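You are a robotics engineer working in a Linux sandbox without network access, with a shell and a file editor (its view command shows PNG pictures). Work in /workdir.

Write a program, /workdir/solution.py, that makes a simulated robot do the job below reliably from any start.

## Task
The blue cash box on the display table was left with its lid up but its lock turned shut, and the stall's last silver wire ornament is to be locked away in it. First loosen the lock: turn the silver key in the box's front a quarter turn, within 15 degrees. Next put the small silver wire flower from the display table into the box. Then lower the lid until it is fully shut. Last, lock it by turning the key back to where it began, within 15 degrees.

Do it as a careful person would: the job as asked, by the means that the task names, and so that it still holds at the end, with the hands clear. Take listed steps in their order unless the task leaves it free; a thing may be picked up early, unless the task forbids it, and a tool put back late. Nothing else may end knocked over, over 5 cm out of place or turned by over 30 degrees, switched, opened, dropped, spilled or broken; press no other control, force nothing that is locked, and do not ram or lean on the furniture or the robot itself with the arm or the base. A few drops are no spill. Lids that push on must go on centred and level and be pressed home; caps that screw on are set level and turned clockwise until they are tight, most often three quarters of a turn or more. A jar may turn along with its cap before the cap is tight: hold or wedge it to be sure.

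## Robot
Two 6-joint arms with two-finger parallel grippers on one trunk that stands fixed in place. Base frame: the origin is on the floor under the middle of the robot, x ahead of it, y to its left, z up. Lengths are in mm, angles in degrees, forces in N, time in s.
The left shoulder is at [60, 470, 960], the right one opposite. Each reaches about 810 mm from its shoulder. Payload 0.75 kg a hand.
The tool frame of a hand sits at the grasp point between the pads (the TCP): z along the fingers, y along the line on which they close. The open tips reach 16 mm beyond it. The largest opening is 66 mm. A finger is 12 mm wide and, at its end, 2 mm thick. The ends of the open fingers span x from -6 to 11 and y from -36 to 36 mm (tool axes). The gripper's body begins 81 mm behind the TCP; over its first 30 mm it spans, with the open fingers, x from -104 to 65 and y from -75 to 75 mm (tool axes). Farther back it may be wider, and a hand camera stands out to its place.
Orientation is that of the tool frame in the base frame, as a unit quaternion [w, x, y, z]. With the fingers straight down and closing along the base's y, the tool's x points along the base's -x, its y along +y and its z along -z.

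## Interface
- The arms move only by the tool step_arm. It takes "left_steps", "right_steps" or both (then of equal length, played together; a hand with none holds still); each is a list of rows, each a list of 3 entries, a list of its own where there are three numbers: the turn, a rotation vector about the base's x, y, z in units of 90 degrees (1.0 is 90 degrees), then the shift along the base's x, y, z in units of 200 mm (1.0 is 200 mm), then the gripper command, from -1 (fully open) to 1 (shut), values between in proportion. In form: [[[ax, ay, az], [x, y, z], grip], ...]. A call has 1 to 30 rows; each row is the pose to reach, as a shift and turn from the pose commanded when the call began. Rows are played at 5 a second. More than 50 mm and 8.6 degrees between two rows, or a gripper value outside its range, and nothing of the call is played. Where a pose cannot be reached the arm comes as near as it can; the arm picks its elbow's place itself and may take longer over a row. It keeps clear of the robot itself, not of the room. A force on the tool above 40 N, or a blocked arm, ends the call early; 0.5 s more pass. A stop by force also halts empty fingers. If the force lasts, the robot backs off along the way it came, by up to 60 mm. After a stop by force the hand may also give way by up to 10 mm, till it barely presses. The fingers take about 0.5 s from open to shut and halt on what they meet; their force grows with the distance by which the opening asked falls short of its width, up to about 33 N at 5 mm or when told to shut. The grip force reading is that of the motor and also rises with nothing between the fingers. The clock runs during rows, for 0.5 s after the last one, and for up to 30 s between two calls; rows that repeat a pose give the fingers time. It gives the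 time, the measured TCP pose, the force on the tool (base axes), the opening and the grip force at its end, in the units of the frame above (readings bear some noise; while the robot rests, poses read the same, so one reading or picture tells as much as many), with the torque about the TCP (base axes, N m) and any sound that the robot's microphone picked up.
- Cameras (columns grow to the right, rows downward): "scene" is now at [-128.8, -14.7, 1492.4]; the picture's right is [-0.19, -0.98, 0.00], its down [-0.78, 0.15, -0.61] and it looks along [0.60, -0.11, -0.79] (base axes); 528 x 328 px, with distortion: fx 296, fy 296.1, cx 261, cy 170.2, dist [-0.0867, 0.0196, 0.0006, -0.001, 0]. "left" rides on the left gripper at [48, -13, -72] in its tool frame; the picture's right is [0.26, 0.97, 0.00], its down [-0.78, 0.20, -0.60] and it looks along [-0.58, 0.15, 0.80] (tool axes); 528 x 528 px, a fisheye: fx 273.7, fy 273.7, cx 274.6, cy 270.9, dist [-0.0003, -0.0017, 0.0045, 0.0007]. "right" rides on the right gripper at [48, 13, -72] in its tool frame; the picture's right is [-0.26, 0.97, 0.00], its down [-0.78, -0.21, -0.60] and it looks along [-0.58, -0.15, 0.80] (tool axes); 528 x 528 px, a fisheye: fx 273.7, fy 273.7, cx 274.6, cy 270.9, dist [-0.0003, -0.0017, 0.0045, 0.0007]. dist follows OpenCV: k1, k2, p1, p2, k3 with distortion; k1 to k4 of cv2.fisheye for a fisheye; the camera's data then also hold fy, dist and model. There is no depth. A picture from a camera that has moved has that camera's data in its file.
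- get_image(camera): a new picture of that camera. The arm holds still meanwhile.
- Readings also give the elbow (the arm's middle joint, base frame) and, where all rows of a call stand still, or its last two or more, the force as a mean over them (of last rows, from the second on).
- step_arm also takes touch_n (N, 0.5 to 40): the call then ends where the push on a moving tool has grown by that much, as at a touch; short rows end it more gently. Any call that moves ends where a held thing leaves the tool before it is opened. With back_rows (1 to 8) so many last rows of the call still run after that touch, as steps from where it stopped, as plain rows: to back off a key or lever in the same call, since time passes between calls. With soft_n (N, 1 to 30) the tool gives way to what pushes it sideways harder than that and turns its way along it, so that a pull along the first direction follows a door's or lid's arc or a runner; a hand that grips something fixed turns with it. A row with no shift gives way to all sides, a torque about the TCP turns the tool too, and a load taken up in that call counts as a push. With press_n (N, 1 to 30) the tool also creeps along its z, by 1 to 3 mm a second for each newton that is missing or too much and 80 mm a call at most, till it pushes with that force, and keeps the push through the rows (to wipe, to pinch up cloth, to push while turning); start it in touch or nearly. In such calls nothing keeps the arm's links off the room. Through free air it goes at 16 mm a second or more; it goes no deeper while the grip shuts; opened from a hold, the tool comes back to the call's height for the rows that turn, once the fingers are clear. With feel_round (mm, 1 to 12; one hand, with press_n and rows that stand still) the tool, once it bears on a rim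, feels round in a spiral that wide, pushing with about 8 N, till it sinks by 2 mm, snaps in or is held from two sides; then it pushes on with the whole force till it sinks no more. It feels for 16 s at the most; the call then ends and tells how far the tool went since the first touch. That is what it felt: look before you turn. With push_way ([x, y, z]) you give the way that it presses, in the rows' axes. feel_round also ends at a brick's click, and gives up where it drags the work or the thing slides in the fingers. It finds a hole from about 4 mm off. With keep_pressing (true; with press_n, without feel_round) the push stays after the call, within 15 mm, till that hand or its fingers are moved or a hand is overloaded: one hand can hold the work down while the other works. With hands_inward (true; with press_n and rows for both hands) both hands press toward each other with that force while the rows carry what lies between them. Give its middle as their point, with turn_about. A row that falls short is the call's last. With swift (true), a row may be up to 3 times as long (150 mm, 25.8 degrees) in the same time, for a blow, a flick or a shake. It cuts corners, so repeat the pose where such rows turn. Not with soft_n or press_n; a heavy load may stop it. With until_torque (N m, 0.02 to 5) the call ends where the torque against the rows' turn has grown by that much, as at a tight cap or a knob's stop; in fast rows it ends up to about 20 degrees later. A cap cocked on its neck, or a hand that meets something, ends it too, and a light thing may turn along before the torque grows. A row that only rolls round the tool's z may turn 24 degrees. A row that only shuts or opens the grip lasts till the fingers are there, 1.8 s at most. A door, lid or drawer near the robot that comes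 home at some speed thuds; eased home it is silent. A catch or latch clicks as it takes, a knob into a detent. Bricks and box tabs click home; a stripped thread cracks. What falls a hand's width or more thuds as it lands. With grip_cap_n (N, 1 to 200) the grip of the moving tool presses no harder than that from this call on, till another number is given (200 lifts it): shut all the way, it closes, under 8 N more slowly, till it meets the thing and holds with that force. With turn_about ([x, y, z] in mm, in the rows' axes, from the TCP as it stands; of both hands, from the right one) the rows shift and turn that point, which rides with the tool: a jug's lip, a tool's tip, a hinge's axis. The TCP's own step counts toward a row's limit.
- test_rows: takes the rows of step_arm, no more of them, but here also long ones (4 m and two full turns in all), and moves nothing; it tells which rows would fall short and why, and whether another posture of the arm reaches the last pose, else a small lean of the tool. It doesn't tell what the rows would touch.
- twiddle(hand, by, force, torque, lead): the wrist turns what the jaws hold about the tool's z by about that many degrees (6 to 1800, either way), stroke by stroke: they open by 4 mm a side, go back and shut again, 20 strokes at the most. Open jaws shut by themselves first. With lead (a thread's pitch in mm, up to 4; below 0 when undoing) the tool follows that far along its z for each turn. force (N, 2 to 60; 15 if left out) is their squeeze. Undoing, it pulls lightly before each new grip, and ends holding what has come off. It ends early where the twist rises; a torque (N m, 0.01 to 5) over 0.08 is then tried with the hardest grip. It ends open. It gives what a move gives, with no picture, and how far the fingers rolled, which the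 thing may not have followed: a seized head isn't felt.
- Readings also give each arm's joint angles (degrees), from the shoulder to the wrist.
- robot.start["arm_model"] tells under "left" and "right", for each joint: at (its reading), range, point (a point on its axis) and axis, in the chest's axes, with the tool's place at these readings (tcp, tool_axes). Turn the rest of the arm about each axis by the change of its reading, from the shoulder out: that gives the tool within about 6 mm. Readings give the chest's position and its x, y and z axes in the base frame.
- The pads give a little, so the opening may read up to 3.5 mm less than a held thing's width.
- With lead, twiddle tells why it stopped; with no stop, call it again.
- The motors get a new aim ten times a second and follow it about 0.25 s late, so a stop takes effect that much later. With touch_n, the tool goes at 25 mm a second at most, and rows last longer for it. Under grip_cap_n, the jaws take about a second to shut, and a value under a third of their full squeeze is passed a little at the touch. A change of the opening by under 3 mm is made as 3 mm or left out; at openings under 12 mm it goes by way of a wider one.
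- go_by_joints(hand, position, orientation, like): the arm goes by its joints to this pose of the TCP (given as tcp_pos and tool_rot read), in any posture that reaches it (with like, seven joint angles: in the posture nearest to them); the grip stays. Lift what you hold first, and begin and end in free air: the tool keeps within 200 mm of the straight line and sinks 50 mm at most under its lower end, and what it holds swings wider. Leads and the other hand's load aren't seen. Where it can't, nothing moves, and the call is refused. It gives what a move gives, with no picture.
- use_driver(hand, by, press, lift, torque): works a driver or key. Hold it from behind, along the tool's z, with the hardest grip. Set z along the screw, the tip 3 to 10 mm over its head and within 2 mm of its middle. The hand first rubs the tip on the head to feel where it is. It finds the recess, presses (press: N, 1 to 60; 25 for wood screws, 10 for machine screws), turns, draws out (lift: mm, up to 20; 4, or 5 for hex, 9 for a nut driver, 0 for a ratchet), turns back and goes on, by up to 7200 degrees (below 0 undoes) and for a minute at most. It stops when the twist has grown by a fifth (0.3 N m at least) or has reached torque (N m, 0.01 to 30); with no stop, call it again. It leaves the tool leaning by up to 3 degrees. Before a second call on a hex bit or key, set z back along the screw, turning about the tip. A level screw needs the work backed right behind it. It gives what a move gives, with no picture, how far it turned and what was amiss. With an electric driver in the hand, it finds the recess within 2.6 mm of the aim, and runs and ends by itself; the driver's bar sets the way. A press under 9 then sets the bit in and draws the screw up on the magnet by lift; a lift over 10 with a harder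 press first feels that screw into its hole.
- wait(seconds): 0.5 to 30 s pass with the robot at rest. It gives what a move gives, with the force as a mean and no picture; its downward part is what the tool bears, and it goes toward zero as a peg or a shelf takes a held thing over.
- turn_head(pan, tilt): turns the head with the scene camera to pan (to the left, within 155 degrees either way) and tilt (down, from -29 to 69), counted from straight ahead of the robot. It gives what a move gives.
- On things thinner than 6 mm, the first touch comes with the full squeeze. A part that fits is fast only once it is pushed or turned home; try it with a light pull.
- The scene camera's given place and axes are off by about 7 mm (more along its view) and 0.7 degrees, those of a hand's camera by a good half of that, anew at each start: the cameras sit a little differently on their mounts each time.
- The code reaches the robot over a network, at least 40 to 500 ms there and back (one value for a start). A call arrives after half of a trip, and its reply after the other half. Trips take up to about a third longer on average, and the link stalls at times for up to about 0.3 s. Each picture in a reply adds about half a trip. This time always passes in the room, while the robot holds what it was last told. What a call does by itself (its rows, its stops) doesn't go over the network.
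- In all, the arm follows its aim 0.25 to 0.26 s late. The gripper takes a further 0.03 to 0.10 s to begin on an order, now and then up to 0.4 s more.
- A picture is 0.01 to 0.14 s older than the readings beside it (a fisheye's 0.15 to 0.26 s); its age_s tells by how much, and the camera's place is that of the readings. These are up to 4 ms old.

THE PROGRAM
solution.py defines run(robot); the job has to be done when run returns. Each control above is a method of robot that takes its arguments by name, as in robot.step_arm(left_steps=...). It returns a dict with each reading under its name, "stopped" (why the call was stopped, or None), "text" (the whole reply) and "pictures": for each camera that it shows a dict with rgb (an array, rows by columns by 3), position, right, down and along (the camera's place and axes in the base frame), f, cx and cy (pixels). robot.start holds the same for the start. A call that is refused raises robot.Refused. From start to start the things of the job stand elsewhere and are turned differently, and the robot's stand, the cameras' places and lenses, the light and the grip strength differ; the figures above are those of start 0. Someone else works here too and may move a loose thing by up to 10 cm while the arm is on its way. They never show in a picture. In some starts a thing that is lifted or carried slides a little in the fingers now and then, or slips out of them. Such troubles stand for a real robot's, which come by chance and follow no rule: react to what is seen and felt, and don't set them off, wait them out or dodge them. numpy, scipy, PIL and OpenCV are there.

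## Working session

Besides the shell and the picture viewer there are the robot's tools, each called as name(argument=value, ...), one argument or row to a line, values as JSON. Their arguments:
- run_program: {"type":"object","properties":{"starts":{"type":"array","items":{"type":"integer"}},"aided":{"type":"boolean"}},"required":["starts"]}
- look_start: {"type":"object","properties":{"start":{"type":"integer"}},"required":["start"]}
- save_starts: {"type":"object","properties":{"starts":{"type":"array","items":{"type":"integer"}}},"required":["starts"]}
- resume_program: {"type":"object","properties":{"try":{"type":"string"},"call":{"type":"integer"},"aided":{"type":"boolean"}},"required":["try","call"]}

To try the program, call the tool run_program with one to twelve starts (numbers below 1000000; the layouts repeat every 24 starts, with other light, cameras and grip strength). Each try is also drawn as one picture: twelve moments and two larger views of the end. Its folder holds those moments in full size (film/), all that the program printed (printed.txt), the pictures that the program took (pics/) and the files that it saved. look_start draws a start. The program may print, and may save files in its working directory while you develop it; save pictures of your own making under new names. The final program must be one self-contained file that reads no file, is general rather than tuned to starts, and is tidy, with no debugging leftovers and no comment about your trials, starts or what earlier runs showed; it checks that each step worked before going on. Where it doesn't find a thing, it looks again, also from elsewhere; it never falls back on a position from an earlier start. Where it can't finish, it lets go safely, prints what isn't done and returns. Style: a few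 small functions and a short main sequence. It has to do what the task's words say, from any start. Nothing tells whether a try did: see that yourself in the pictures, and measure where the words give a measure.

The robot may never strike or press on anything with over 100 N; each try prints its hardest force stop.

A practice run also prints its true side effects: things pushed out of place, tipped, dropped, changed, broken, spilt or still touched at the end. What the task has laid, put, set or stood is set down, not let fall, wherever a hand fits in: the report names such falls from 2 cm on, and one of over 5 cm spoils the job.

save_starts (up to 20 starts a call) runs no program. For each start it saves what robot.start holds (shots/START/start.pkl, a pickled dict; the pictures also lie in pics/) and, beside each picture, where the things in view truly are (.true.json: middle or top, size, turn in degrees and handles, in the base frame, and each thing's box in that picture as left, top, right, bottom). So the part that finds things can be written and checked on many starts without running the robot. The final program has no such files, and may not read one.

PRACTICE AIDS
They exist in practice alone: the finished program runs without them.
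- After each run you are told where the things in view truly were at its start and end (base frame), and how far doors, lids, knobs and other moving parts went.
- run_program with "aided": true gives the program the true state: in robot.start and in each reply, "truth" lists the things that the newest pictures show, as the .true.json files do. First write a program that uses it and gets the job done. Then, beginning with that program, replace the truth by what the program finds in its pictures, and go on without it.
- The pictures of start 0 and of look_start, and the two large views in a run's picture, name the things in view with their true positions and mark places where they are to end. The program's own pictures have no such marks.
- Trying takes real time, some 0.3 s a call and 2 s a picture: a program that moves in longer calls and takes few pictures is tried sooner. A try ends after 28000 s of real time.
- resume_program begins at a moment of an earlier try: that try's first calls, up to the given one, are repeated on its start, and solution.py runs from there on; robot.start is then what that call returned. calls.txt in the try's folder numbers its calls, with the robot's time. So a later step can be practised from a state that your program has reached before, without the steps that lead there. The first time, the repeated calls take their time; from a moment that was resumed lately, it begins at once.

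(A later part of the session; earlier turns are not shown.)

```bash
cd /workdir && ls -la . dev && cat mk.sh && cat dev/a_geom.py dev/b_pic.py
```

```text
.:
total 50852
drwxr-xr-x  8 agent agent     4096 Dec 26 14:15 .
drwxr-xr-x 22 root  root      4096 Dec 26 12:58 ..
drwxr-xr-x  2 agent agent     4096 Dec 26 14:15 dev
-rw-r--r--  1 agent agent     5117 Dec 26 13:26 fingerfit.pkl
-rw-r--r--  1 agent agent 51897934 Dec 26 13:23 fingerobs.pkl
-rw-r--r--  1 agent agent     1663 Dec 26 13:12 kin.py
-rw-r--r--  1 agent agent       89 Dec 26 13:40 mk.sh
-rw-r--r--  1 agent agent      649 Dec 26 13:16 mont.py
drwxr-xr-x  2 agent agent     4096 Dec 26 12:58 pics
drwxr-xr-x 20 agent agent     4096 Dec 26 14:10 runs
drwxr-xr-x 30 agent agent     4096 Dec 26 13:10 shots
-rw-r--r--  1 agent agent      674 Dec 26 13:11 show_truth.py
-rw-r--r--  1 agent agent    29144 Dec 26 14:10 solution.py
drwxr-xr-x  3 agent agent     4096 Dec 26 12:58 start0
-rw-r--r--  1 agent agent      965 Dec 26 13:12 t1.py
-rw-r--r--  1 agent agent      336 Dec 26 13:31 t10.py
-rw-r--r--  1 agent agent      572 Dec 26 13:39 t11.py
-rw-r--r--  1 agent agent      511 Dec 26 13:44 t12.py
-rw-r--r--  1 agent agent      256 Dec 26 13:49 t13.py
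-rw-r--r--  1 agent agent      759 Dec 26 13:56 t14.py
-rw-r--r--  1 agent agent     1028 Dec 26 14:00 t15.py
-rw-r--r--  1 agent agent      980 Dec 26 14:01 t16.py
-rw-r--r--  1 agent agent     1146 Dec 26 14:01 t17.py
-rw-r--r--  1 agent agent      731 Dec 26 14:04 t18.py
-rw-r--r--  1 agent agent     1099 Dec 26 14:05 t19.py
-rw-r--r--  1 agent agent      777 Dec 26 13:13 t2.py
-rw-r--r--  1 agent agent     1482 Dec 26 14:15 t20.py
-rw-r--r--  1 agent agent      458 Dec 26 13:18 t3.py
-rw-r--r--  1 agent agent      390 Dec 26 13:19 t4.py
-rw-r--r--  1 agent agent      761 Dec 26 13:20 t5.py
-rw-r--r--  1 agent agent     1255 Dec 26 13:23 t6.py
-rw-r--r--  1 agent agent     3321 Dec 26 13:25 t7.py
-rw-r--r--  1 agent agent      880 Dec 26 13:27 t8.py
-rw-r--r--  1 agent agent     3161 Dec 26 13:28 t9.py
drwxr-xr-x  2 agent agent     4096 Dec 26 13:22 view

dev:
total 116
drwxr-xr-x 2 agent agent  4096 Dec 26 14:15 .
drwxr-xr-x 8 agent agent  4096 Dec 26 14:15 ..
-rw-r--r-- 1 agent agent  4770 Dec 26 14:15 a_geom.py
-rw-r--r-- 1 agent agent 13134 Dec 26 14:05 b_pic.py
-rw-r--r-- 1 agent agent  2921 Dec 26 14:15 c_find.py
-rw-r--r-- 1 agent agent  9580 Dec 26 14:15 d_arm.py
-rw-r--r-- 1 agent agent  8269 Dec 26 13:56 d_arm_old.py
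-rw-r--r-- 1 agent agent  1948 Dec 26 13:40 dbg.py
-rw-r--r-- 1 agent agent   359 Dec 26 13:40 e0.py
-rw-r--r-- 1 agent agent  1360 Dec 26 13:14 e1.py
-rw-r--r-- 1 agent agent   444 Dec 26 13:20 e2.py
-rw-r--r-- 1 agent agent   786 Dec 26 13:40 e3.py
-rw-r--r-- 1 agent agent   366 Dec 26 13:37 e4.py
-rw-r--r-- 1 agent agent  1272 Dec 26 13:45 e5.py
-rw-r--r-- 1 agent agent   475 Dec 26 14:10 e6.py
-rw-r--r-- 1 agent agent   694 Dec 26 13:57 e7.py
-rw-r--r-- 1 agent agent  6642 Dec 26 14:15 e_plan.py
-rw-r--r-- 1 agent agent  2324 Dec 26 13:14 lib0.py
-rw-r--r-- 1 agent agent   933 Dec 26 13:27 tl.py
-rw-r--r-- 1 agent agent  2630 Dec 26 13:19 vis0.py
cat dev/a_geom.py dev/b_pic.py dev/d_arm.py dev/dbg.py dev/e0.py dev/$1.py > solution.py
"""Unlock the cash box, put the wire flower in, lower the lid and lock the box again.

The arms' readings are several degrees off, so every approach is steered by the hand's camera: the camera is
placed on the hand by the outline of the fingers, and the hand is placed in the room by the outline of the box.
Poses are 4 x 4 matrices; lengths are in mm and angles in degrees.
"""
import cv2
import numpy as np
from scipy import ndimage
from scipy.optimize import least_squares
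from scipy.spatial.transform import Rotation

X, Y, Z = np.eye(3)
TABLE_Z = 740.0
OPENING = 66.0
PLAY = np.array([0.17, 1.2, 0.45, 0.2, 0.2, 0.2])  # how far each joint trails its command

# The box's frame: origin under its middle, x from the key to the hinge, y to the left, z up.
BOX_LOW, BOX_HIGH = np.array([-85.0, -125.0, 0.0]), np.array([85.0, 125.0, 52.8])
WALL, FLOOR = 2.0, 3.0
HINGE = np.array([85.0, 0.0, 54.0])
LID_LOW, LID_HIGH = np.array([-170.0, -125.0, -1.2]), np.array([0.0, 125.0, 30.0])  # from the hinge, when shut
LIP_LOW, LIP_HIGH = np.array([-184.0, -35.0, 3.5]), np.array([-170.0, 35.0, 7.5])
LID_OPEN = 105.0
KEY = np.array([-85.0, 0.0, 30.0])  # where the key's axis meets the box's front
PLATE_RADIUS, PLATE_HEIGHT = 10.5, 3.3
FLOWER_MIDDLE, FOOT_RADIUS = 24.0, 19.0  # the height of the middle of its head; the size of its foot

# A finger in the tool frame, y counted outward from half the opening: its outline as the hand's camera sees it,
# and further points that enclose the rest of it.
FINGER_OUTLINE = np.array([[15.4, 17.8, -20.0], [7.9, 2.3, 16.5], [7.9, 0.1, 16.5], [-1.7, 0.0, 16.3],
                           [-24.0, 6.25, -45.0]])
FINGER_HULL = np.array([[29.0, 3.0, -46.0], [29.0, 32.0, -46.0], [26.0, 32.0, -70.0], [-28.0, 6.0, -75.0]])
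FINGER_SECTIONS = np.array([[-70, -28, 26, 32], [-46, -24, 29, 32], [-20, -15, 15.4, 18], [16.5, -1.7, 7.9, 2.3]])
GRIPPER_BLOCKS = [[[-22, -75, -92], [22, 75, -70]], [[22, -33, -88], [65, 33, -62]],
                  [[-104, -21, -125], [-60, 21, -85]], [[-60, -35, -200], [40, 35, -92]]]
TIP = np.array([3.0, 0.0, 16.4])
POSTURE = np.array([50.0, 35.0, 80.0, -55.0, 50.0, -80.0])  # the joints of either arm over the table, roughly


class Failure(Exception):
    """A step could not be done."""


# ---------------------------------------------------------------- geometry

def unit(v):
    return v / np.linalg.norm(v, axis=-1, keepdims=True)


def pose(position=(0, 0, 0), axes=np.eye(3)):
    matrix = np.eye(4)
    matrix[:3, :3], matrix[:3, 3] = axes, position
    return matrix


def turn(vector):
    return Rotation.from_rotvec(vector, degrees=True).as_matrix()


def turn_between(a, b):
    """The rotation vector that takes pose a's axes to pose b's."""
    return Rotation.from_matrix(b[:3, :3] @ a[:3, :3].T).as_rotvec(degrees=True)


def distance(a, b):
    """How far two poses are apart, a degree counting as a millimetre."""
    return np.hypot(np.linalg.norm((a - b)[:3, 3]), np.linalg.norm(turn_between(a, b)))


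def nudge(six):
    return pose(six[:3], turn(six[3:6]))


def turn_about(point, vector):
    return pose(point) @ pose(axes=turn(vector)) @ pose(-np.asarray(point))


def inverse(matrix):
    return pose(-matrix[:3, :3].T @ matrix[:3, 3], matrix[:3, :3].T)


def apply(matrix, points):
    return np.asarray(points) @ matrix[:3, :3].T + matrix[:3, 3]


def in_steps(poses, stride):
    """The poses, with so many between them that no step is over stride mm or a fifth of that in degrees."""
    steps = [poses[0]]
    for a, b in zip(poses, poses[1:]):
        shift, rotation = (b - a)[:3, 3], turn_between(a, b)
        count = int(np.ceil(max(np.linalg.norm(shift), 5 * np.linalg.norm(rotation), 1e-6) / stride))
        steps += [pose(a[:3, 3] + shift * part, turn(rotation * part) @ a[:3, :3])
                  for part in np.arange(1, count + 1) / count]
    return steps


def tool_axes(along, camera_side):
    z = unit(np.asarray(along, float))
    x = unit(camera_side - z * (z @ camera_side))
    return np.column_stack([x, np.cross(z, x), z])


def heading(bearing, pitch=0.0):
    """The direction with this bearing that points down by pitch."""
    return turn(Z * bearing) @ turn(Y * pitch) @ X


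def bearing_of(vector):
    return np.degrees(np.arctan2(vector[1], vector[0]))


def on_level(origin, rays, height):
    """Where rays meet the level plane at this height."""
    return origin + rays * (height - origin[2]) / rays[..., 2:]


def line_samples(a, b, count):
    """Points along a line, without its ends, and its direction at each."""
    points = a + (b - a) * ((np.arange(count) + 0.5) / count)[:, None]
    return points, np.tile(unit(b - a), (count, 1))


def joined(pieces):
    return tuple(np.concatenate(column) for column in zip(*pieces))


# ---------------------------------------------------------------- pictures

class Picture:
    """A picture with its camera's lens; points and rays are in the camera's frame."""

    def __init__(self, data):
        self.rgb = data["rgb"].astype(np.float32)
        self.fisheye = data["model"] == "fisheye"
        self.focal, self.centre = np.array([data["f"], data["fy"]]), np.array([data["cx"], data["cy"]])
        self.dist = np.asarray(data["dist"], float)
        axes = Rotation.from_matrix(np.column_stack([data["right"], data["down"], data["along"]]))
        self.place = pose(data["position"], axes.as_matrix())
        self.smooth = cv2.GaussianBlur(self.rgb, (0, 0), 0.9)
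        self.bright = self.smooth.max(axis=2)
        rows, columns = np.indices(self.bright.shape)
        self.free = np.ones(self.bright.shape, np.uint8)
        if self.fisheye:
            self.free[np.hypot(columns - self.centre[0], rows - self.centre[1]) > 290] = 0
        red, green, blue = np.moveaxis(self.smooth, 2, 0)
        tint = (blue - red) / (blue + red + 12)
        cloth = (np.abs(tint - 0.03) < 0.14) & (self.bright > np.percentile(self.bright, 60))
        self.tint = tint - np.median(tint[cloth])
        self.blue = np.clip((self.tint - 0.13) / 0.06, -1, 1)  # 1 on the box's paint, -1 off it
        self.blue[green > blue] = -1
        hue = np.log(self.smooth + 15)
        hue -= hue.mean(axis=2, keepdims=True)
        self.colour = np.linalg.norm(hue - np.median(hue[cloth], axis=0), axis=2)  # how unlike the grey cloth

    def project(self, points):
        x, y, z = np.moveaxis(points, -1, 0)
        k = self.dist
        if self.fisheye:
            radius = np.maximum(np.hypot(x, y), 1e-9)
            t = np.arctan2(radius, z)
            scale = t * (1 + np.polyval([k[3], k[2], k[1], k[0], 0], np.minimum(t, 1.5) ** 2)) / radius
            flat = [x * scale, y * scale]
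        else:
            x, y = x / z, y / z
            r2 = x * x + y * y
            scale = 1 + np.polyval([k[4], k[1], k[0], 0], r2)
            flat = [x * scale + 2 * k[2] * x * y + k[3] * (r2 + 2 * x * x),
                    y * scale + 2 * k[3] * x * y + k[2] * (r2 + 2 * y * y)]
        return np.stack(flat, axis=-1) * self.focal + self.centre

    def rays(self, pixels):
        flat = ((np.asarray(pixels, float) - self.centre) / self.focal).reshape(-1, 1, 2)
        undistort = cv2.fisheye.undistortPoints if self.fisheye else cv2.undistortPoints
        flat = undistort(flat, np.eye(3), self.dist).reshape(np.shape(pixels))
        return unit(np.concatenate([flat, np.ones(flat.shape[:-1] + (1,))], axis=-1))

    def edge_pixels(self, to_camera, points, directions):
        """Where points of edges lie in the picture, and the edges' normals there."""
        pixels = self.project(apply(to_camera, points))
        along = unit(self.project(apply(to_camera, points + 0.1 * directions)) - pixels + 1e-12)
        return pixels, np.stack([-along[..., 1], along[..., 0]], axis=-1)

    def is_free(self, pixels):
        return ndimage.map_coordinates(self.free, [pixels[..., 1], pixels[..., 0]], order=0) > 0

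    def hide(self, points, margin):
        """Marks the hull of these points as not to be looked at."""
        hull = cv2.convexHull(np.clip(self.project(points), -2000, 2000).astype(np.int32))
        cv2.fillConvexPoly(self.free, hull, 0)
        cv2.polylines(self.free, [hull], True, 0, 2 * margin)


def sample(image, pixels):
    return ndimage.map_coordinates(image, [pixels[..., 1], pixels[..., 0]], order=1, mode="nearest")


def profiles(pixels, normals, offsets):
    return pixels[:, None] + normals[:, None] * offsets[:, None]


def strongest_step(image, pixels, normals, reach, least):
    """Seeks the steepest rise of the image along each normal; gives its pixel and whether there is one."""
    offsets = np.arange(-reach, reach + 0.1, 0.25)
    rise = (sample(image, profiles(pixels, normals, offsets + 1))
            - sample(image, profiles(pixels, normals, offsets - 1)))
    best = rise.argmax(axis=1)
    found = (rise.max(axis=1) > least) & (best > 0) & (best < len(offsets) - 1)
    return pixels + normals * offsets[best, None], found


def fit_edges(picture, to_camera, six, points, targets, normals, spread, tolerance):
    """The six numbers, held to zero by spread, with which to_camera(six) lays the points on the found edges."""
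    def misses(values):
        across = ((picture.project(apply(to_camera(values), points)) - targets) * normals).sum(axis=1)
        return np.concatenate([np.arctan(across / tolerance), 0.5 * values / spread])
    result = least_squares(misses, six, x_scale=spread, max_nfev=12)
    return result.x, np.abs(result.fun[:len(points)]) < np.pi / 4


# ---------------------------------------------------------------- finding the fingers

def finger_points(points, side, opening):
    return (points + Y * opening / 2) * [1, side, 1]


def find_mount(picture, given, opening):
    """The camera's true pose in the tool frame, from the open fingers' outline, and the share of it that fits."""
    pieces = []
    for side in (-1, 1):
        corners = finger_points(FINGER_OUTLINE, side, opening)
        for first, count in ((0, 12), (2, 6), (3, 24)):
            points, directions = line_samples(corners[first], corners[first + 1], count)
            pieces.append((points, directions * side))
    points, directions = joined(pieces)

    def to_camera(six):
        return inverse(pose(six[:3]) @ given @ pose(axes=turn(six[3:])))

    shifts = np.mgrid[-12:12.1:1.2, -12:12.1:1.2, -12:12.1:1.2].reshape(3, -1).T
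    pixels, normals = picture.edge_pixels(inverse(given), points - shifts[:, None], directions)
    light = np.log(picture.bright + 10)
    contrast = np.clip(sample(light, pixels + 3 * normals) - sample(light, pixels - 3 * normals), -0.6, 0.6)
    six = np.concatenate([shifts[contrast.mean(axis=1).argmax()], np.zeros(3)])
    for reach in (6, 4, 2.5):
        pixels, normals = picture.edge_pixels(to_camera(six), points, directions)
        targets, found = strongest_step(picture.bright, pixels, normals, reach, 12)
        six, good = fit_edges(picture, to_camera, six, points[found], targets[found], normals[found],
                              np.repeat([4.0, 0.25], 3), reach / 3)
    return inverse(to_camera(six)), good.sum() / len(points)


def hide_gripper(picture, mount, opening):
    to_camera = inverse(mount)
    for side in (-1, 1):
        outline, hull = finger_points(FINGER_OUTLINE, side, opening), finger_points(FINGER_HULL, side, opening)
        picture.hide(apply(to_camera, outline), 4)
        picture.hide(apply(to_camera, np.vstack([outline[[0, 4]], hull])), 6)
    picture.free[int(picture.centre[1]) + 165:] = 0


# ---------------------------------------------------------------- finding the box

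def lid_pose(angle):
    return pose(HINGE, turn(Y * angle))


def box_blocks(lid):
    """The box as blocks, each a pose in the box's frame and two corners; lid is its angle, or None to leave it out."""
    blocks = [(pose(), BOX_LOW, BOX_HIGH)]
    if lid is not None:
        blocks += [(lid_pose(lid), LID_LOW, LID_HIGH), (lid_pose(lid), LIP_LOW, LIP_HIGH)]
    return blocks


def hit_distance(blocks, origin, rays):
    """How far each ray goes before it meets a block; infinite where it meets none."""
    nearest = np.full(rays.shape[:-1], np.inf)
    for place, low, high in blocks:
        start, way = apply(inverse(place), origin), rays @ place[:3, :3] + 1e-12
        a, b = (low - start) / way, (high - start) / way
        enter, leave = np.minimum(a, b).max(axis=-1), np.maximum(a, b).min(axis=-1)
        nearest = np.where((enter < leave) & (enter > 0), np.minimum(nearest, enter), nearest)
    return nearest


def block_edges(blocks):
    pieces = []
    for place, low, high in blocks:
        for axis, way in enumerate(np.eye(3)):
            for corner in np.ndindex(2, 2):
                a = np.where(np.insert(corner, axis, 0), high, low)
                length = (high - low)[axis]
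                count = max(1, int(length / (3 if length < 100 else 6)))
                pieces.append(line_samples(apply(place, a), apply(place, a + way * length), count))
    return joined(pieces)


def box_outline(picture, to_camera, lid):
    """The points of the box's outline that can be seen, their pixels, and normals that point off the paint."""
    blocks, camera = box_blocks(lid), inverse(to_camera)
    points, directions = block_edges(blocks)
    pixels, normals = picture.edge_pixels(to_camera, points, directions)
    seen = picture.is_free(pixels) & (np.linalg.norm((points - HINGE)[:, ::2], axis=1) > 4)
    points, pixels, normals = points[seen], pixels[seen], normals[seen]
    if len(points):
        rays = picture.rays(profiles(pixels, normals, np.array([-0.7, 0.7]))) @ camera[:3, :3].T
        before, behind = np.isfinite(hit_distance(blocks, camera[:3, 3], rays)).T
        rim = before != behind
        points, pixels, normals = points[rim], pixels[rim], (normals * np.where(before, 1, -1)[:, None])[rim]
    return points, pixels, normals


def plate_outline(picture, to_camera):
    """The same for the round plate of the lock."""
    angles = np.radians(np.arange(0, 360, 12))
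    outward = np.column_stack([0 * angles, np.cos(angles), np.sin(angles)])
    towards_camera = inverse(to_camera)[:3, 3] - KEY
    far_side = outward @ towards_camera < 0
    points = KEY + outward * PLATE_RADIUS - X * PLATE_HEIGHT * far_side[:, None]
    pixels, normals = picture.edge_pixels(to_camera, points, np.cross(X, outward))
    normals *= np.sign(((pixels.mean(axis=0) - pixels) * normals).sum(axis=1))[:, None]
    seen = picture.is_free(pixels) & (-unit(towards_camera)[0] > 0.35)
    return points[seen], pixels[seen], normals[seen]


def paint_border(picture, pixels, normals, reach):
    """Seeks, as far as reach along each normal, where the box's paint ends."""
    depth = int(np.clip(reach / 2, 3, 12))
    offsets = np.arange(-reach - depth, reach + depth + 1.0)
    line = profiles(pixels, normals, offsets)
    total = np.cumsum(sample(picture.blue, line) * picture.is_free(line), axis=1)
    step = (2 * total[:, depth:-depth] - total[:, :-2 * depth] - total[:, 2 * depth:]) / (2 * depth)
    offsets = offsets[depth:-depth] + 0.5
    best = (step - 0.25 * np.abs(offsets) / reach).argmax(axis=1)
    return pixels + normals * offsets[best, None], step[np.arange(len(best)), best] > 0.6


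def colour_border(picture, pixels, normals, reach):
    """The same to a fraction of a pixel, by the steepest change between the colours on either side."""
    offsets = np.arange(-reach - 1, reach + 1.1, 0.25)
    line = profiles(pixels, normals, offsets)
    colours = np.stack([sample(picture.smooth[..., channel], line) for channel in range(3)], axis=-1)
    change = ((colours[:, 8:] - colours[:, :-8]) * unit(colours[:, -1:] - colours[:, :1] + 1e-6)).sum(axis=2)
    best = change.argmax(axis=1)
    tints = sample(picture.tint, line[:, [0, -1]])
    found = (tints[:, 0] - tints[:, 1] > 0.07) & (best > 0) & (best < change.shape[1] - 1)
    return pixels + normals * offsets[4 + best, None], found & picture.is_free(line).all(axis=1)


def fit_box(picture, to_camera, lid, spread, reaches, six=np.zeros(6)):
    """Fits to_camera(six) to the box's outline; gives six, how many points fit, and their share of those in view."""
    good = points = np.zeros(0)
    for reach in reaches:
        outline = [box_outline(picture, to_camera(six), lid)]
        if reach <= 6 and picture.fisheye:
            outline.append(plate_outline(picture, to_camera(six)))
        points, pixels, normals = joined(outline)
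        if len(points) < 12:
            return six, 0, 0.0
        targets, found = (paint_border if reach > 3 else colour_border)(picture, pixels, normals, reach)
        six, good = fit_edges(picture, to_camera, six, points[found], targets[found], normals[found], spread,
                              max(reach / 3, 0.9))
    return six, int(good.sum()), good.sum() / len(points)


def find_box(picture, lid, bearings):
    """The box's pose on the table from the scene camera's picture, or None."""
    _, _, stats, middles = cv2.connectedComponentsWithStats((picture.blue > 0).astype(np.uint8))
    paint = np.array([45.0, 0, 70]) if lid > 45 else np.array([0, 0, 50.0])  # about the middle of what shows
    best, most = None, 0
    for blob in 1 + np.argsort(-stats[1:, cv2.CC_STAT_AREA])[:3]:
        ray = picture.place[:3, :3] @ picture.rays(middles[blob])
        if ray[2] > -0.2:
            continue
        middle = on_level(picture.place[:3, 3], ray, TABLE_Z + paint[2])
        for bearing in bearings:
            guess = pose(middle, turn(Z * bearing)) @ pose(-paint)
            six, count, share = fit_box(picture, lambda s: inverse(picture.place) @ guess @ nudge(s), lid,
                                        np.array([60, 60, 0.05, 0.05, 0.05, 25]), (18, 12, 8, 5, 3, 2))
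            if count > most and share > 0.55:
                best, most = guess @ nudge(six * [1, 1, 0, 0, 0, 1]), count
    return best
```

```bash
cd /workdir && cat dev/c_find.py dev/d_arm.py
```

```text
# ---------------------------------------------------------------- finding the flower, what stands by it, and the key

def mean_within(image, inner, outer):
    """The image's mean over a ring round each pixel."""
    radius = np.hypot(*np.mgrid[-outer:outer + 1, -outer:outer + 1])
    ring = ((radius >= inner) & (radius <= outer)).astype(np.float32)
    return cv2.filter2D(image.astype(np.float32), -1, ring / ring.sum(), borderType=cv2.BORDER_CONSTANT)


def top_view(picture, to_camera, middle, reach):
    """A level millimetre grid through the flower's head: its points, their pixels, lightness and thin lines."""
    x, y = np.mgrid[-reach:reach + 1.0, -reach:reach + 1.0]
    points = np.stack([middle[0] + x, middle[1] + y, np.full_like(x, TABLE_Z + FLOWER_MIDDLE)], axis=-1)
    pixels = picture.project(apply(to_camera, points))
    light = np.clip(60 * np.log(sample(picture.bright, pixels) / 8 + 1), 0, 255).astype(np.uint8)
    return points, pixels, light, picture.is_free(pixels) & (cv2.absdiff(light, cv2.medianBlur(light, 11)) > 6)


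def find_flower(picture, to_camera, middle, reach):
    """The flower, a knot of colourless wire with bare cloth round it: its foot and its head's bearing, or None."""
    points, pixels, light, wire = top_view(picture, to_camera, middle, reach + 42)
    seen = picture.is_free(pixels)
    coloured = ndimage.binary_dilation(seen & (sample(picture.colour, pixels) > 0.3), iterations=3)
    if not (seen & ~coloured).any():
        return None
    dark = seen & (cv2.medianBlur(light, 15) < np.percentile(light[seen & ~coloured], 70) - 30)
    wire &= ~coloured & ~dark
    around = mean_within(seen, 33, 42)
    bare = 1 - mean_within(np.maximum(3 * wire, coloured | dark), 33, 42) / (around + 0.01)
    possible = (bare > 0.55) & (around > 0.3) & (mean_within(coloured, 0, 30) < 0.2)
    score = (mean_within(wire, 0, 22) * bare * possible)[42:-42, 42:-42]
    if score.max() < 0.08:
        return None
    best = points[42:-42, 42:-42].reshape(-1, 3)[score.argmax()]
    own = points[wire & (np.linalg.norm(points - best, axis=-1) < 32)][:, :2]
    axes = np.linalg.eigh(np.cov(own.T))[1]
    centre = axes @ np.percentile(own @ axes, [4, 96], axis=0).mean(axis=0)
    return np.append(centre, TABLE_Z), bearing_of(axes[:, 1])


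def find_clutter(views, middle):
    """The points of the space over the table, round middle, that look coloured from every side that sees them."""
    points = np.mgrid[-220:221:8.0, -220:221:8.0, 8:170:8.0].reshape(3, -1).T + [middle[0], middle[1], TABLE_Z]
    filled, witnesses = np.ones(len(points), bool), np.zeros(len(points))
    for picture, to_camera in views:
        pixels = picture.project(apply(to_camera, points))
        seen = picture.is_free(pixels)
        filled &= ~seen | (sample(cv2.dilate(picture.colour, np.ones((3, 3))), pixels) > 0.3)
        witnesses += seen
    return points[filled & (witnesses > 1)]
# ---------------------------------------------------------------- the arms

class Kinematics:
    """An arm's joints as robot.start tells them."""
    MOVING = [0, 1, 3, 4, 5, 6]

    def __init__(self, start, name):
        model = start["arm_model"][name]
        chest = pose(start["chest position"], np.array(start["chest axes"]).T)
        self.zero = np.array(model["at"])[self.MOVING]
        self.low, self.high = np.array(model["range"])[self.MOVING].T
        self.points = apply(chest, np.array(model["point"])[self.MOVING])
        self.axes = unit(np.array(model["axis"])[self.MOVING] @ chest[:3, :3].T)
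        self.tool = chest @ pose(model["tcp"], Rotation.from_matrix(np.array(model["tool_axes"]).T).as_matrix())

    def forward(self, joints):
        """The tool's pose, and each joint's point and axis."""
        carried, points, axes = np.eye(4), [], []
        for point, axis, rotation in zip(self.points, self.axes, turn(self.axes * (joints - self.zero)[:, None])):
            points.append(apply(carried, point))
            axes.append(carried[:3, :3] @ axis)
            carried = carried @ pose(point - rotation @ point, rotation)
        return carried @ self.tool, np.array(points), np.array(axes)

    def solve(self, target, near):
        """The joints next to near that reach the pose, or None."""
        joints = np.array(near, float)
        for _ in range(25):
            tool, points, axes = self.forward(joints)
            miss = np.concatenate([target[:3, 3] - tool[:3, 3], 3 * turn_between(tool, target)])
            if np.linalg.norm(miss) < 0.1:
                return joints
            jacobian = np.hstack([np.radians(np.cross(axes, tool[:3, 3] - points)), 3 * axes]).T
            step = np.linalg.solve(jacobian.T @ jacobian + 0.02 * np.eye(6), jacobian.T @ miss)
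            joints += step * min(1.0, 25 / np.abs(step).max())
        return None

    def room(self, joints):
        """How far the joints are from their limits, from a straight elbow and from a straight wrist."""
        if joints is None:
            return -np.inf
        return min((joints - self.low).min(), (self.high - joints).min(), (joints[2] - 32) / 2, (joints[4] - 10) / 2)


class Box:
    """Where the cash box stands and how far its lid is open."""

    def __init__(self, robot):
        self.robot, self.pose, self.lid = robot, None, LID_OPEN

    def locate(self):
        """Looks for the box with the scene camera; tells whether it was seen."""
        picture = Picture(self.robot.get_image(camera="scene")["pictures"]["scene"])
        bearings = range(-60, 61, 20) if self.pose is None else bearing_of(self.pose[:3, 0]) + np.array([-20, 0, 20])
        found = find_box(picture, self.lid, bearings)
        if found is not None:
            self.pose = found
        return found is not None


class Hand:
    """One arm. Its poses are true ones: the readings, corrected by what its camera last saw of the box."""

    def __init__(self, robot, name, box):
        self.robot, self.name, self.box = robot, name, box
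        self.side = 1 if name == "left" else -1
        self.state = robot.start
        self.arm = Kinematics(robot.start, name)
        self.shift, self.lean = np.zeros(3), np.eye(3)
        self.grip = OPENING
        self.slack = np.zeros(6)
        self.mount, self.clicked = None, False

    def read(self, what):
        return np.array(self.state[f"{self.name}_{what}"])

    @property
    def reading(self):
        return pose(self.read("tcp_pos"), Rotation.from_quat(np.roll(self.read("tool_rot"), -1)).as_matrix())

    @property
    def tool(self):
        reading = self.reading
        return pose(reading[:3, 3] + self.shift, self.lean @ reading[:3, :3])

    @property
    def joints(self):
        return self.read("joint angles")[Kinematics.MOVING]

    @property
    def opening(self):
        return float(self.read("gripper_width"))

    def as_read(self, target):
        return pose(target[:3, 3] - self.shift, self.lean.T @ target[:3, :3])

    def joints_for(self, target):
        """The joints that reach the pose with the elbow up and the wrist bent down, or None."""
        joints = self.arm.solve(self.as_read(target), POSTURE)
        if joints is not None and joints[4] < 0:
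            joints[3:] = joints[3:] * [1, -1, 1] + [180, 0, 180]
        return None if joints is None else (joints + 180) % 360 - 180

    def room_along(self, path):
        """The least room that the joints have on the way through these poses."""
        joints = self.joints_for(path[0])
        room = self.arm.room(joints)
        for step in path[1:]:
            if room < 0:
                break
            joints = self.arm.solve(self.as_read(step), joints)
            room = min(room, self.arm.room(joints))
        return room

    def call(self, control, **arguments):
        reply = getattr(self.robot, control)(**arguments)
        self.state = {**self.state, **reply}
        self.clicked |= "click" in reply["text"]
        return reply["stopped"]

    def take_up_play(self, change):
        """A joint trails its command by its play, on the side that it last came from."""
        self.slack = np.clip(self.slack + 10 * change, -PLAY, PLAY)

    def aims(self, path):
        """The commands that take the tool along the path in spite of the play; the first is the present one."""
        joints, tool = self.joints, self.tool
        origin = self.arm.forward(joints)[0]
        aims = [self.arm.forward(joints + self.slack)[0]]
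        for step in path:
            rotation = turn(self.lean.T @ turn_between(tool, step))
            reached = self.arm.solve(pose((origin + step - tool)[:3, 3], rotation @ origin[:3, :3]), joints)
            if reached is None:
                raise Failure(f"the {self.name} hand cannot reach where it should go")
            self.take_up_play(reached - joints)
            joints = reached
            aims.append(self.arm.forward(joints + self.slack)[0])
        return aims

    def play(self, aims, **options):
        """Plays a row for each aim after the first; gives why the arm was stopped, if it was."""
        for first in range(0, len(aims) - 1, 30):
            rows = [[(turn_between(aims[first], aim) / 90).tolist(), ((aim - aims[first])[:3, 3] / 200).tolist(),
                     1 - 2 * self.grip / OPENING] for aim in aims[first + 1:first + 31]]
            stopped = self.call("step_arm", **{f"{self.name}_steps": rows}, **options)
            if stopped:
                return stopped
        return None

    def move(self, *targets, stride=30.0, **options):
        """Goes in straight lines through the poses; gives why the arm was stopped, if it was."""
        aims = self.aims(in_steps([self.tool, *targets], stride)[1:])
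        return self.play(in_steps(aims, 42), **options)

    def settle(self, target, within=2.0, tries=3):
        """Makes up for what the joints' friction has left of the way."""
        for _ in range(tries):
            if distance(self.tool, target) < within:
                break
            self.move(target)

    def swing(self, target):
        """Goes by the joints, through free air, to the pose."""
        before, joints, aim = self.joints, self.joints_for(target), self.as_read(target)
        if self.arm.room(joints) < 0:
            raise Failure(f"the {self.name} hand cannot reach where it should go")
        self.call("go_by_joints", hand=self.name, position=aim[:3, 3].tolist(), like=np.insert(joints, 2, 0).tolist(),
                  orientation=np.roll(Rotation.from_matrix(aim[:3, :3]).as_quat(), 1).tolist())
        self.take_up_play(self.joints - before)

    def set_grip(self, opening, force=200):
        self.grip = opening
        self.play([pose()] * (3 if opening else 6), grip_cap_n=force)

    def calibrate(self, data):
        picture = Picture(data)
        mount, share = find_mount(picture, inverse(self.reading) @ picture.place, self.opening)
        if share > 0.7:
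            self.mount = mount
        return share > 0.7

    def photograph(self):
        picture = Picture(self.robot.get_image(camera=self.name)["pictures"][self.name])
        hide_gripper(picture, self.mount, self.opening)
        return picture

    def to_camera(self):
        """From the room to this hand's camera."""
        return inverse(self.tool @ self.mount)

    def match_box(self, picture, spread, reaches, least):
        """The tool's pose with which the box lies right in the picture, or None."""
        tool = self.tool
        six, count, share = fit_box(picture, lambda s: inverse(tool @ nudge(s) @ self.mount) @ self.box.pose,
                                    self.box.lid, np.repeat(spread, 3), reaches)
        return tool @ nudge(six) if count >= least and share > 0.55 else None

    def correct(self, tool):
        reading = self.reading
        self.shift, self.lean = (tool - reading)[:3, 3], tool[:3, :3] @ reading[:3, :3].T

    def look(self):
        """Corrects the hand's pose by the box in a new picture; gives the picture, or None if it shows no box.

        A large correction may mean that the box has been moved, which the scene camera decides.
        """
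        picture = self.photograph()
        wide = ((14.0, 5.0), (50, 30, 18, 10, 6, 3, 2), 50)
        tool = self.match_box(picture, *wide)
        if (tool is None or distance(tool, self.tool) > 18) and self.box.locate():
            tool = self.match_box(picture, *wide)
        if tool is None:
            return None
        self.correct(tool)
        return picture
```

```bash
cd /workdir && cat dev/e_plan.py dev/dbg.py dev/e0.py dev/tl.py t20.py kin.py
```

```text
# ---------------------------------------------------------------- choosing how to reach

def gripper_blocks(opening):
    """The low and the high corners of blocks that enclose the gripper, in the tool frame."""
    blocks = list(GRIPPER_BLOCKS)
    cuts = [16.5, 11, 5, -1, -7, -13, -20, -28, -37, -46, -70]
    for front, back in zip(cuts, cuts[1:]):
        low, high, thickness = (np.interp(back, FINGER_SECTIONS[:, 0], size) for size in FINGER_SECTIONS.T[1:])
        for y in (opening / 2, -opening / 2 - thickness):
            blocks.append([[low, y, back], [high, y + thickness, front]])
    return np.array(blocks, float).transpose(1, 0, 2)


def clearance(tool, blocks, points):
    """How far the gripper at this pose is from the nearest of the points, or from the table."""
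    low, high = blocks
    local = apply(inverse(tool), points)[:, None]
    gaps = np.linalg.norm(np.maximum(np.maximum(low - local, local - high), 0), axis=2)
    bottom = tool[2, 3] + np.minimum(low * tool[2, :3], high * tool[2, :3]).sum(axis=1).min()
    return min(gaps.min(), bottom - TABLE_Z)


def raised(tool, height):
    return pose(height * Z) @ tool


def drawn_back(tool, way):
    return tool @ pose(-way * Z)


def camera_up(tip, bearing, pitch):
    """The tool's pose with the fingertips at this point, closing level, and its camera on top."""
    return pose(tip, tool_axes(heading(bearing, pitch), Z)) @ pose(-TIP)


def key_grip(box, angle, yaw, pitch):
    """The pose that pinches the key's bow when it is turned by this angle."""
    along, face = heading(yaw, pitch), turn(-X * angle) @ Y
    return box.pose @ pose(KEY - 29 * X, tool_axes(along, np.cross(along, face))) @ pose(-11 * Z)


def plan_key(hands, box, start, goal):
    """The hand, and its yaw and pitch, that can turn the key from start to goal with the most room."""
    def merit(hand, yaw, pitch):
        grip = key_grip(box, start, yaw, pitch)
        rolls = np.linspace(0, goal - start + np.sign(goal - start) * 22, 3)
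        path = [drawn_back(grip, 80)] + [grip @ pose(axes=turn(-Z * roll)) for roll in rolls]
        room = hand.room_along(path)
        return min(room, 9) - 0.2 * abs(yaw) - 0.3 * (pitch - 39) if room > 1 else -np.inf

    ways = [(hand, yaw, pitch) for hand in hands for yaw in (0, -8, 8, -16, 16) for pitch in (39, 45)]
    return best_of(ways, merit, "the key is out of reach")


def best_of(ways, merit, trouble):
    merits = [merit(*way) for way in ways]
    if max(merits, default=-np.inf) == -np.inf:
        raise Failure(trouble)
    return ways[int(np.argmax(merits))]


def across(head, bearing):
    """By how much the flower's head lies across the fingers."""
    return abs((head - bearing + 90) % 180 - 90)


def flower_grip(foot, head, bearing, pitch):
    """The pose that takes the flower by its head: high up where it is pinched flat, else at its widest."""
    ahead, height = (6, 27) if across(head, bearing) < 50 else (10, 21)
    return camera_up(foot + ahead * heading(bearing) + height * Z, bearing, pitch)


def flower_approach(grip):
    return [raised(drawn_back(grip, 90), 90), drawn_back(grip, 90), drawn_back(grip, 45), grip]


def plan_pick(hand, foot, head, obstacles):
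    """The bearing and pitch from which the hand can take the flower without touching anything else."""
    blocks = gripper_blocks(OPENING)

    def merit(bearing, pitch):
        grip = flower_grip(foot, head, bearing, pitch)
        path = flower_approach(grip) + [raised(grip, 35), raised(grip, 70)]
        room = hand.room_along(path)
        if room < 0.5:
            return -np.inf
        gap = min(clearance(step, blocks, obstacles) for step in path)
        return min(room, 5) + min(gap, 14) - 0.15 * np.clip(across(head, bearing) - 30, 0, 25) - 0.1 * abs(pitch - 45)

    ways = [(hand.side * bearing, pitch) for bearing in range(-40, 71, 10) for pitch in (40, 45, 55, 65)]
    return best_of(ways, merit, "the flower is out of reach")


def plan_release(hand, box, grip, foot, opening):
    """The pose that lets go of the flower, taken at grip, as near to the box's floor as the hand can get."""
    blocks, rim = gripper_blocks(opening), apply(box.pose, block_edges(box_blocks(None))[0])
    held_pitch, held_foot = np.degrees(np.arcsin(-grip[2, 2])), apply(inverse(grip), foot) * [1, 0, 1]

    def lowest(x, y, bearing, tilt):
        axes = tool_axes(heading(bearing, held_pitch - tilt), Z)
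        spot = apply(box.pose, [x, y, FLOOR + FOOT_RADIUS * np.sin(np.radians(tilt))])
        spot += FLOWER_MIDDLE * np.sin(np.radians(tilt)) * heading(bearing)
        for gap in range(2, 41, 3):
            tool = pose(spot + gap * Z - axes @ held_foot, axes)
            if clearance(tool, blocks, rim) > 2:
                return tool, gap
        return tool, np.inf

    def merit(x, y, bearing, tilt):
        tool, gap = lowest(x, y, bearing, tilt)
        room = hand.room_along([tool, raised(tool, 62 - gap)]) if gap < 41 else -1
        to_wall = min(x - BOX_LOW[0], BOX_HIGH[1] - abs(y))
        return 2 * min(room, 3) + 0.3 * min(to_wall, 45) - gap - 0.3 * tilt if room > 0.3 else -np.inf

    ways = [(x, hand.side * y, hand.side * bearing, tilt) for x in (-52, -42, -28, -10) for y in (92, 80, 65)
            for bearing in (-32, -22, -5, 20) for tilt in (0, 6, 12, 18) if held_pitch - tilt > 24]
    return lowest(*best_of(ways, merit, "the inside of the box is out of reach"))


def lid_grip(box, angle, y, yaw, pitch):
    """The pose with the lid's free edge between the open fingers."""
    lid, along = lid_pose(angle), heading(yaw, pitch)
    edge = apply(lid, [LID_LOW[0], y, LID_HIGH[2] / 2])
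    return box.pose @ pose(edge, tool_axes(along, np.cross(lid[:3, 2], along))) @ pose([0, -4, 14])


def lid_arc(box, y, yaw, pitch):
    """The poses that draw the lid over by its corner and lower it on one finger, which slides under its lip."""
    knots = np.array([[15, 27, -5, 30], [45, 27, -15, 42], [85, y, yaw, pitch], [LID_OPEN, y, yaw, pitch]])
    return [lid_grip(box, angle, *(np.interp(angle, knots[:, 0], column) for column in knots.T[1:]))
            for angle in np.linspace(box.lid, 15, 13)]


def plan_lid(hand, box):
    """Where along its edge, and with what yaw and pitch, the hand can take the lid."""
    def merit(y, yaw, pitch):
        arc = lid_arc(box, y, yaw, pitch)
        room = hand.room_along([drawn_back(arc[0], 100)] + arc)
        return min(room, 7) + 0.15 * yaw if room > 0.5 else -np.inf

    ways = [(70, -20, 55), (95, -20, 55), (100, -30, 48), (105, -40, 40), (108, -50, 30), (110, -55, 20)]
    return best_of(ways, merit, "the lid is out of reach")
# ---- debugging hooks (development only)
import pickle
np.set_printoptions(precision=1,suppress=True,linewidth=200)
DBG={'n':0}
_call=Hand.call
def _dcall(self,control,**a):
    r=_call(self,control,**a)
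    o={k:v for k,v in a.items() if 'steps' not in k and k not in('position','orientation','like','hand')}
    extra=[l for l in self.state['text'].split('\n') if not any(l.startswith(p) for p in('time','left_','right_','chest','head','left joints allow','right joints allow'))]
    print(f"  [{self.state['time']:.1f}] {self.name[0]} {control} {o or ''} box-rel",apply(inverse(pose() if self.box.pose is None else self.box.pose),self.tool[:3,3]),'q',self.joints.round(),'w',self.opening,self.read('grasp_force'),'F',self.read('force').round(),'M',self.read('moment'),r or '',extra or '')
    return r
Hand.call=_dcall
_photo=Hand.photograph
def _dphoto(self):
    r=self.robot.get_image(camera=self.name);data=r['pictures'][self.name]
    picture=Picture(data);hide_gripper(picture,self.mount,self.opening)
    DBG['n']+=1
    pickle.dump(dict(pic=data,cam=self.name,tool=self.tool,reading=self.reading,mount=self.mount,box=self.box.pose,lid=self.box.lid,opening=self.opening,truth=r.get('truth'),joints=self.joints,time=self.state['time']),open(f"h{DBG['n']:02d}_{self.name}.pkl",'wb'))
    print('  photo',DBG['n'])
    return picture
Hand.photograph=_dphoto
_fit=fit_box
def fit_box(*a,**k):
    r=_fit(*a,**k)
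    if a[0].fisheye: print('    fit',r[0],r[1],round(r[2],2))
    return r
def things(r): return {t['name']:t for t in r['truth']}
_loc=Box.locate
def _dloc(self):
    r=_loc(self);print('  locate',r,self.pose is not None and (self.pose[:3,3],round(bearing_of(self.pose[:3,0]),1)));return r
Box.locate=_dloc
def tr(robot):
    T=things(robot.get_image(camera='scene'))
    print('TRUTH',{k[-6:]:[v[x] for x in('centre','yaw','now','tilt') if x in v][(1 if 'now' in v else 0):] for k,v in T.items() if 'box' in k or 'wire' in k})
def setup(robot):
    box=Box(robot)
    hands={n:Hand(robot,n,box) for n in('left','right')}
    for n,h in hands.items(): print('mount',h.calibrate(robot.start['pictures'][n]),h.mount[:3,3])
    for n,h in hands.items(): h.move(pose([280,300*h.side,1050],tool_axes(-Z,-X)),stride=40)
    robot.turn_head(pan=0,tilt=48)
    box.locate()
    return hands,box
import pickle,glob,sys,time
sys.path.insert(0,'/workdir')
from mont import mont
from PIL import Image,ImageDraw
import numpy as np
np.set_printoptions(precision=2,suppress=True,linewidth=200)
def toolT(d,h):
    w,x,y,z=d[h+'_tool_rot'];return pose(d[h+'_tcp_pos'],Rotation.from_quat([x,y,z,w]).as_matrix())
def boxT(b): return pose([b['centre'][0],b['centre'][1],740],turn(Z*(b['yaw']+90)))
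def show(pic,pts=(),S=1,crop=None,mask=False,lines=(),col=(255,0,0),gamma=1):
    a=pic.rgb.copy()
    if gamma!=1: a=255*(a/255)**gamma
    if mask: a[pic.free==0]*=[1,.6,.6]
    im=Image.fromarray(a.astype(np.uint8));im=im.resize((im.width*S,im.height*S),Image.BICUBIC);D=ImageDraw.Draw(im)
    for u,v in (np.array(pts).reshape(-1,2)+.5)*S-.5: D.ellipse([u-1,v-1,u+1,v+1],fill=col)
    for L in lines: D.line([tuple(x) for x in (np.array(L)+.5)*S-.5],fill=(255,255,0))
    if crop: im=im.crop([c*S for c in crop])
    return np.array(im)
for f in ('a_geom','b_pic','c_find','d_arm','e_plan','tl'): exec(open(f'/workdir/dev/{f}.py').read())
from kin import load,truth
np.set_printoptions(precision=0)
class R: pass
for s in range(24):
    r=R();r.start=load(s);T=truth(s)
    box=Box(r);box.pose=boxT(T['cash box'])@pose(-3*X)
    L,Rr=Hand(r,'left',box),Hand(r,'right',box)
    def tr(f,*a):
        t=time.time()
        try: return f(*a),round(time.time()-t,1)
        except Failure as e: return None,str(e)
    k1,k2=tr(plan_key,[L,Rr],box,0,90),tr(plan_key,[L,Rr],box,90,0)
    nm=lambda k:(k[0] and (k[0][0].name[0],*k[0][1:]))
    foot=np.array([*T['wire flower']['centre'][:2],740]);head=T['wire flower']['yaw']
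    ry=T.get('potted pink roses',{'centre':[538,-250]})['centre'][1]
    g=np.mgrid[-35:36:8,-44:45:8,60:149:8].reshape(3,-1).T;g=g[(g[:,0]/38)**2+(g[:,1]/47)**2<1]+[538,ry,740]
    obs=np.vstack([g,apply(box.pose,block_edges(box_blocks(105))[0])])
    pk=tr(plan_pick,Rr,foot,head,obs)
    out=''
    if pk[0]:
        grip=flower_grip(foot,head,*pk[0]);ac=across(head,pk[0][0])
        gap=min(clearance(p,gripper_blocks(66),obs) for p in flower_approach(grip))
        rl=tr(plan_release,Rr,box,grip,foot,22 if ac<60 else 58)
        out=f'across {ac:.0f} gap {gap:.0f} '+(f'rel {apply(inverse(box.pose),rl[0][0][:3,3])} p {np.degrees(np.arcsin(-rl[0][0][2,2])):.0f} fall {rl[0][1]} q {Rr.joints_for(rl[0][0])} {rl[1]}' if rl[0] else rl[1])
    print(s,nm(k1),nm(k2),pk,out,tr(plan_lid,L,box)[0])
import numpy as np, pickle, json
from scipy.spatial.transform import Rotation as Rot
from scipy.optimize import least_squares
def load(s): return pickle.load(open(f'/workdir/shots/{s}/start.pkl','rb'))
def truth(s):
    T={}
    for c in ['scene','left','right']:
        for t in json.load(open(f'/workdir/shots/{s}/pics/000_{c}.true.json'))['things']:
            T.setdefault(t['name'],t)
    return T
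class Arm:
    def __init__(s,start,hand):
        m=start['arm_model'][hand]
        s.at=np.array(m['at']);s.rng=np.array(m['range']);s.pt=np.array(m['point']);s.ax=np.array(m['axis'])
        s.tcp=np.array(m['tcp']);s.R=np.array(m['tool_axes']).T
        s.c=np.array(start['chest position'])
    def fk(s,q,pts=False):
        R=np.eye(3);t=np.zeros(3);P=[]
        for i in range(7):
            P.append(R@s.pt[i]+t+s.c)
            if i==2: continue
            Ri=Rot.from_rotvec(s.ax[i]/np.linalg.norm(s.ax[i])*np.radians(q[i]-s.at[i])).as_matrix()
            t=t+R@(s.pt[i]-Ri@s.pt[i]);R=R@Ri
        if pts: return P
        return R@s.tcp+t+s.c,R@s.R
    def ik(s,p,R,q0=None):
        idx=[0,1,3,4,5,6]
        q0=s.at.copy() if q0 is None else np.array(q0,float)
        def f(x):
            q=np.zeros(7);q[idx]=x
            a,B=s.fk(q)
            return np.r_[a-p,200*Rot.from_matrix(B@R.T).as_rotvec()]
        r=least_squares(f,np.clip(q0[idx],s.rng[idx,0]+.1,s.rng[idx,1]-.1),bounds=(s.rng[idx,0],s.rng[idx,1]))
        q=np.zeros(7);q[idx]=r.x
        return q,np.linalg.norm(r.fun)
def frame(z,x):
    z=np.array(z,float);z/=np.linalg.norm(z);x=np.array(x,float);x=x-z*(x@z);x/=np.linalg.norm(x)
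    return np.c_[x,np.cross(z,x),z]
```

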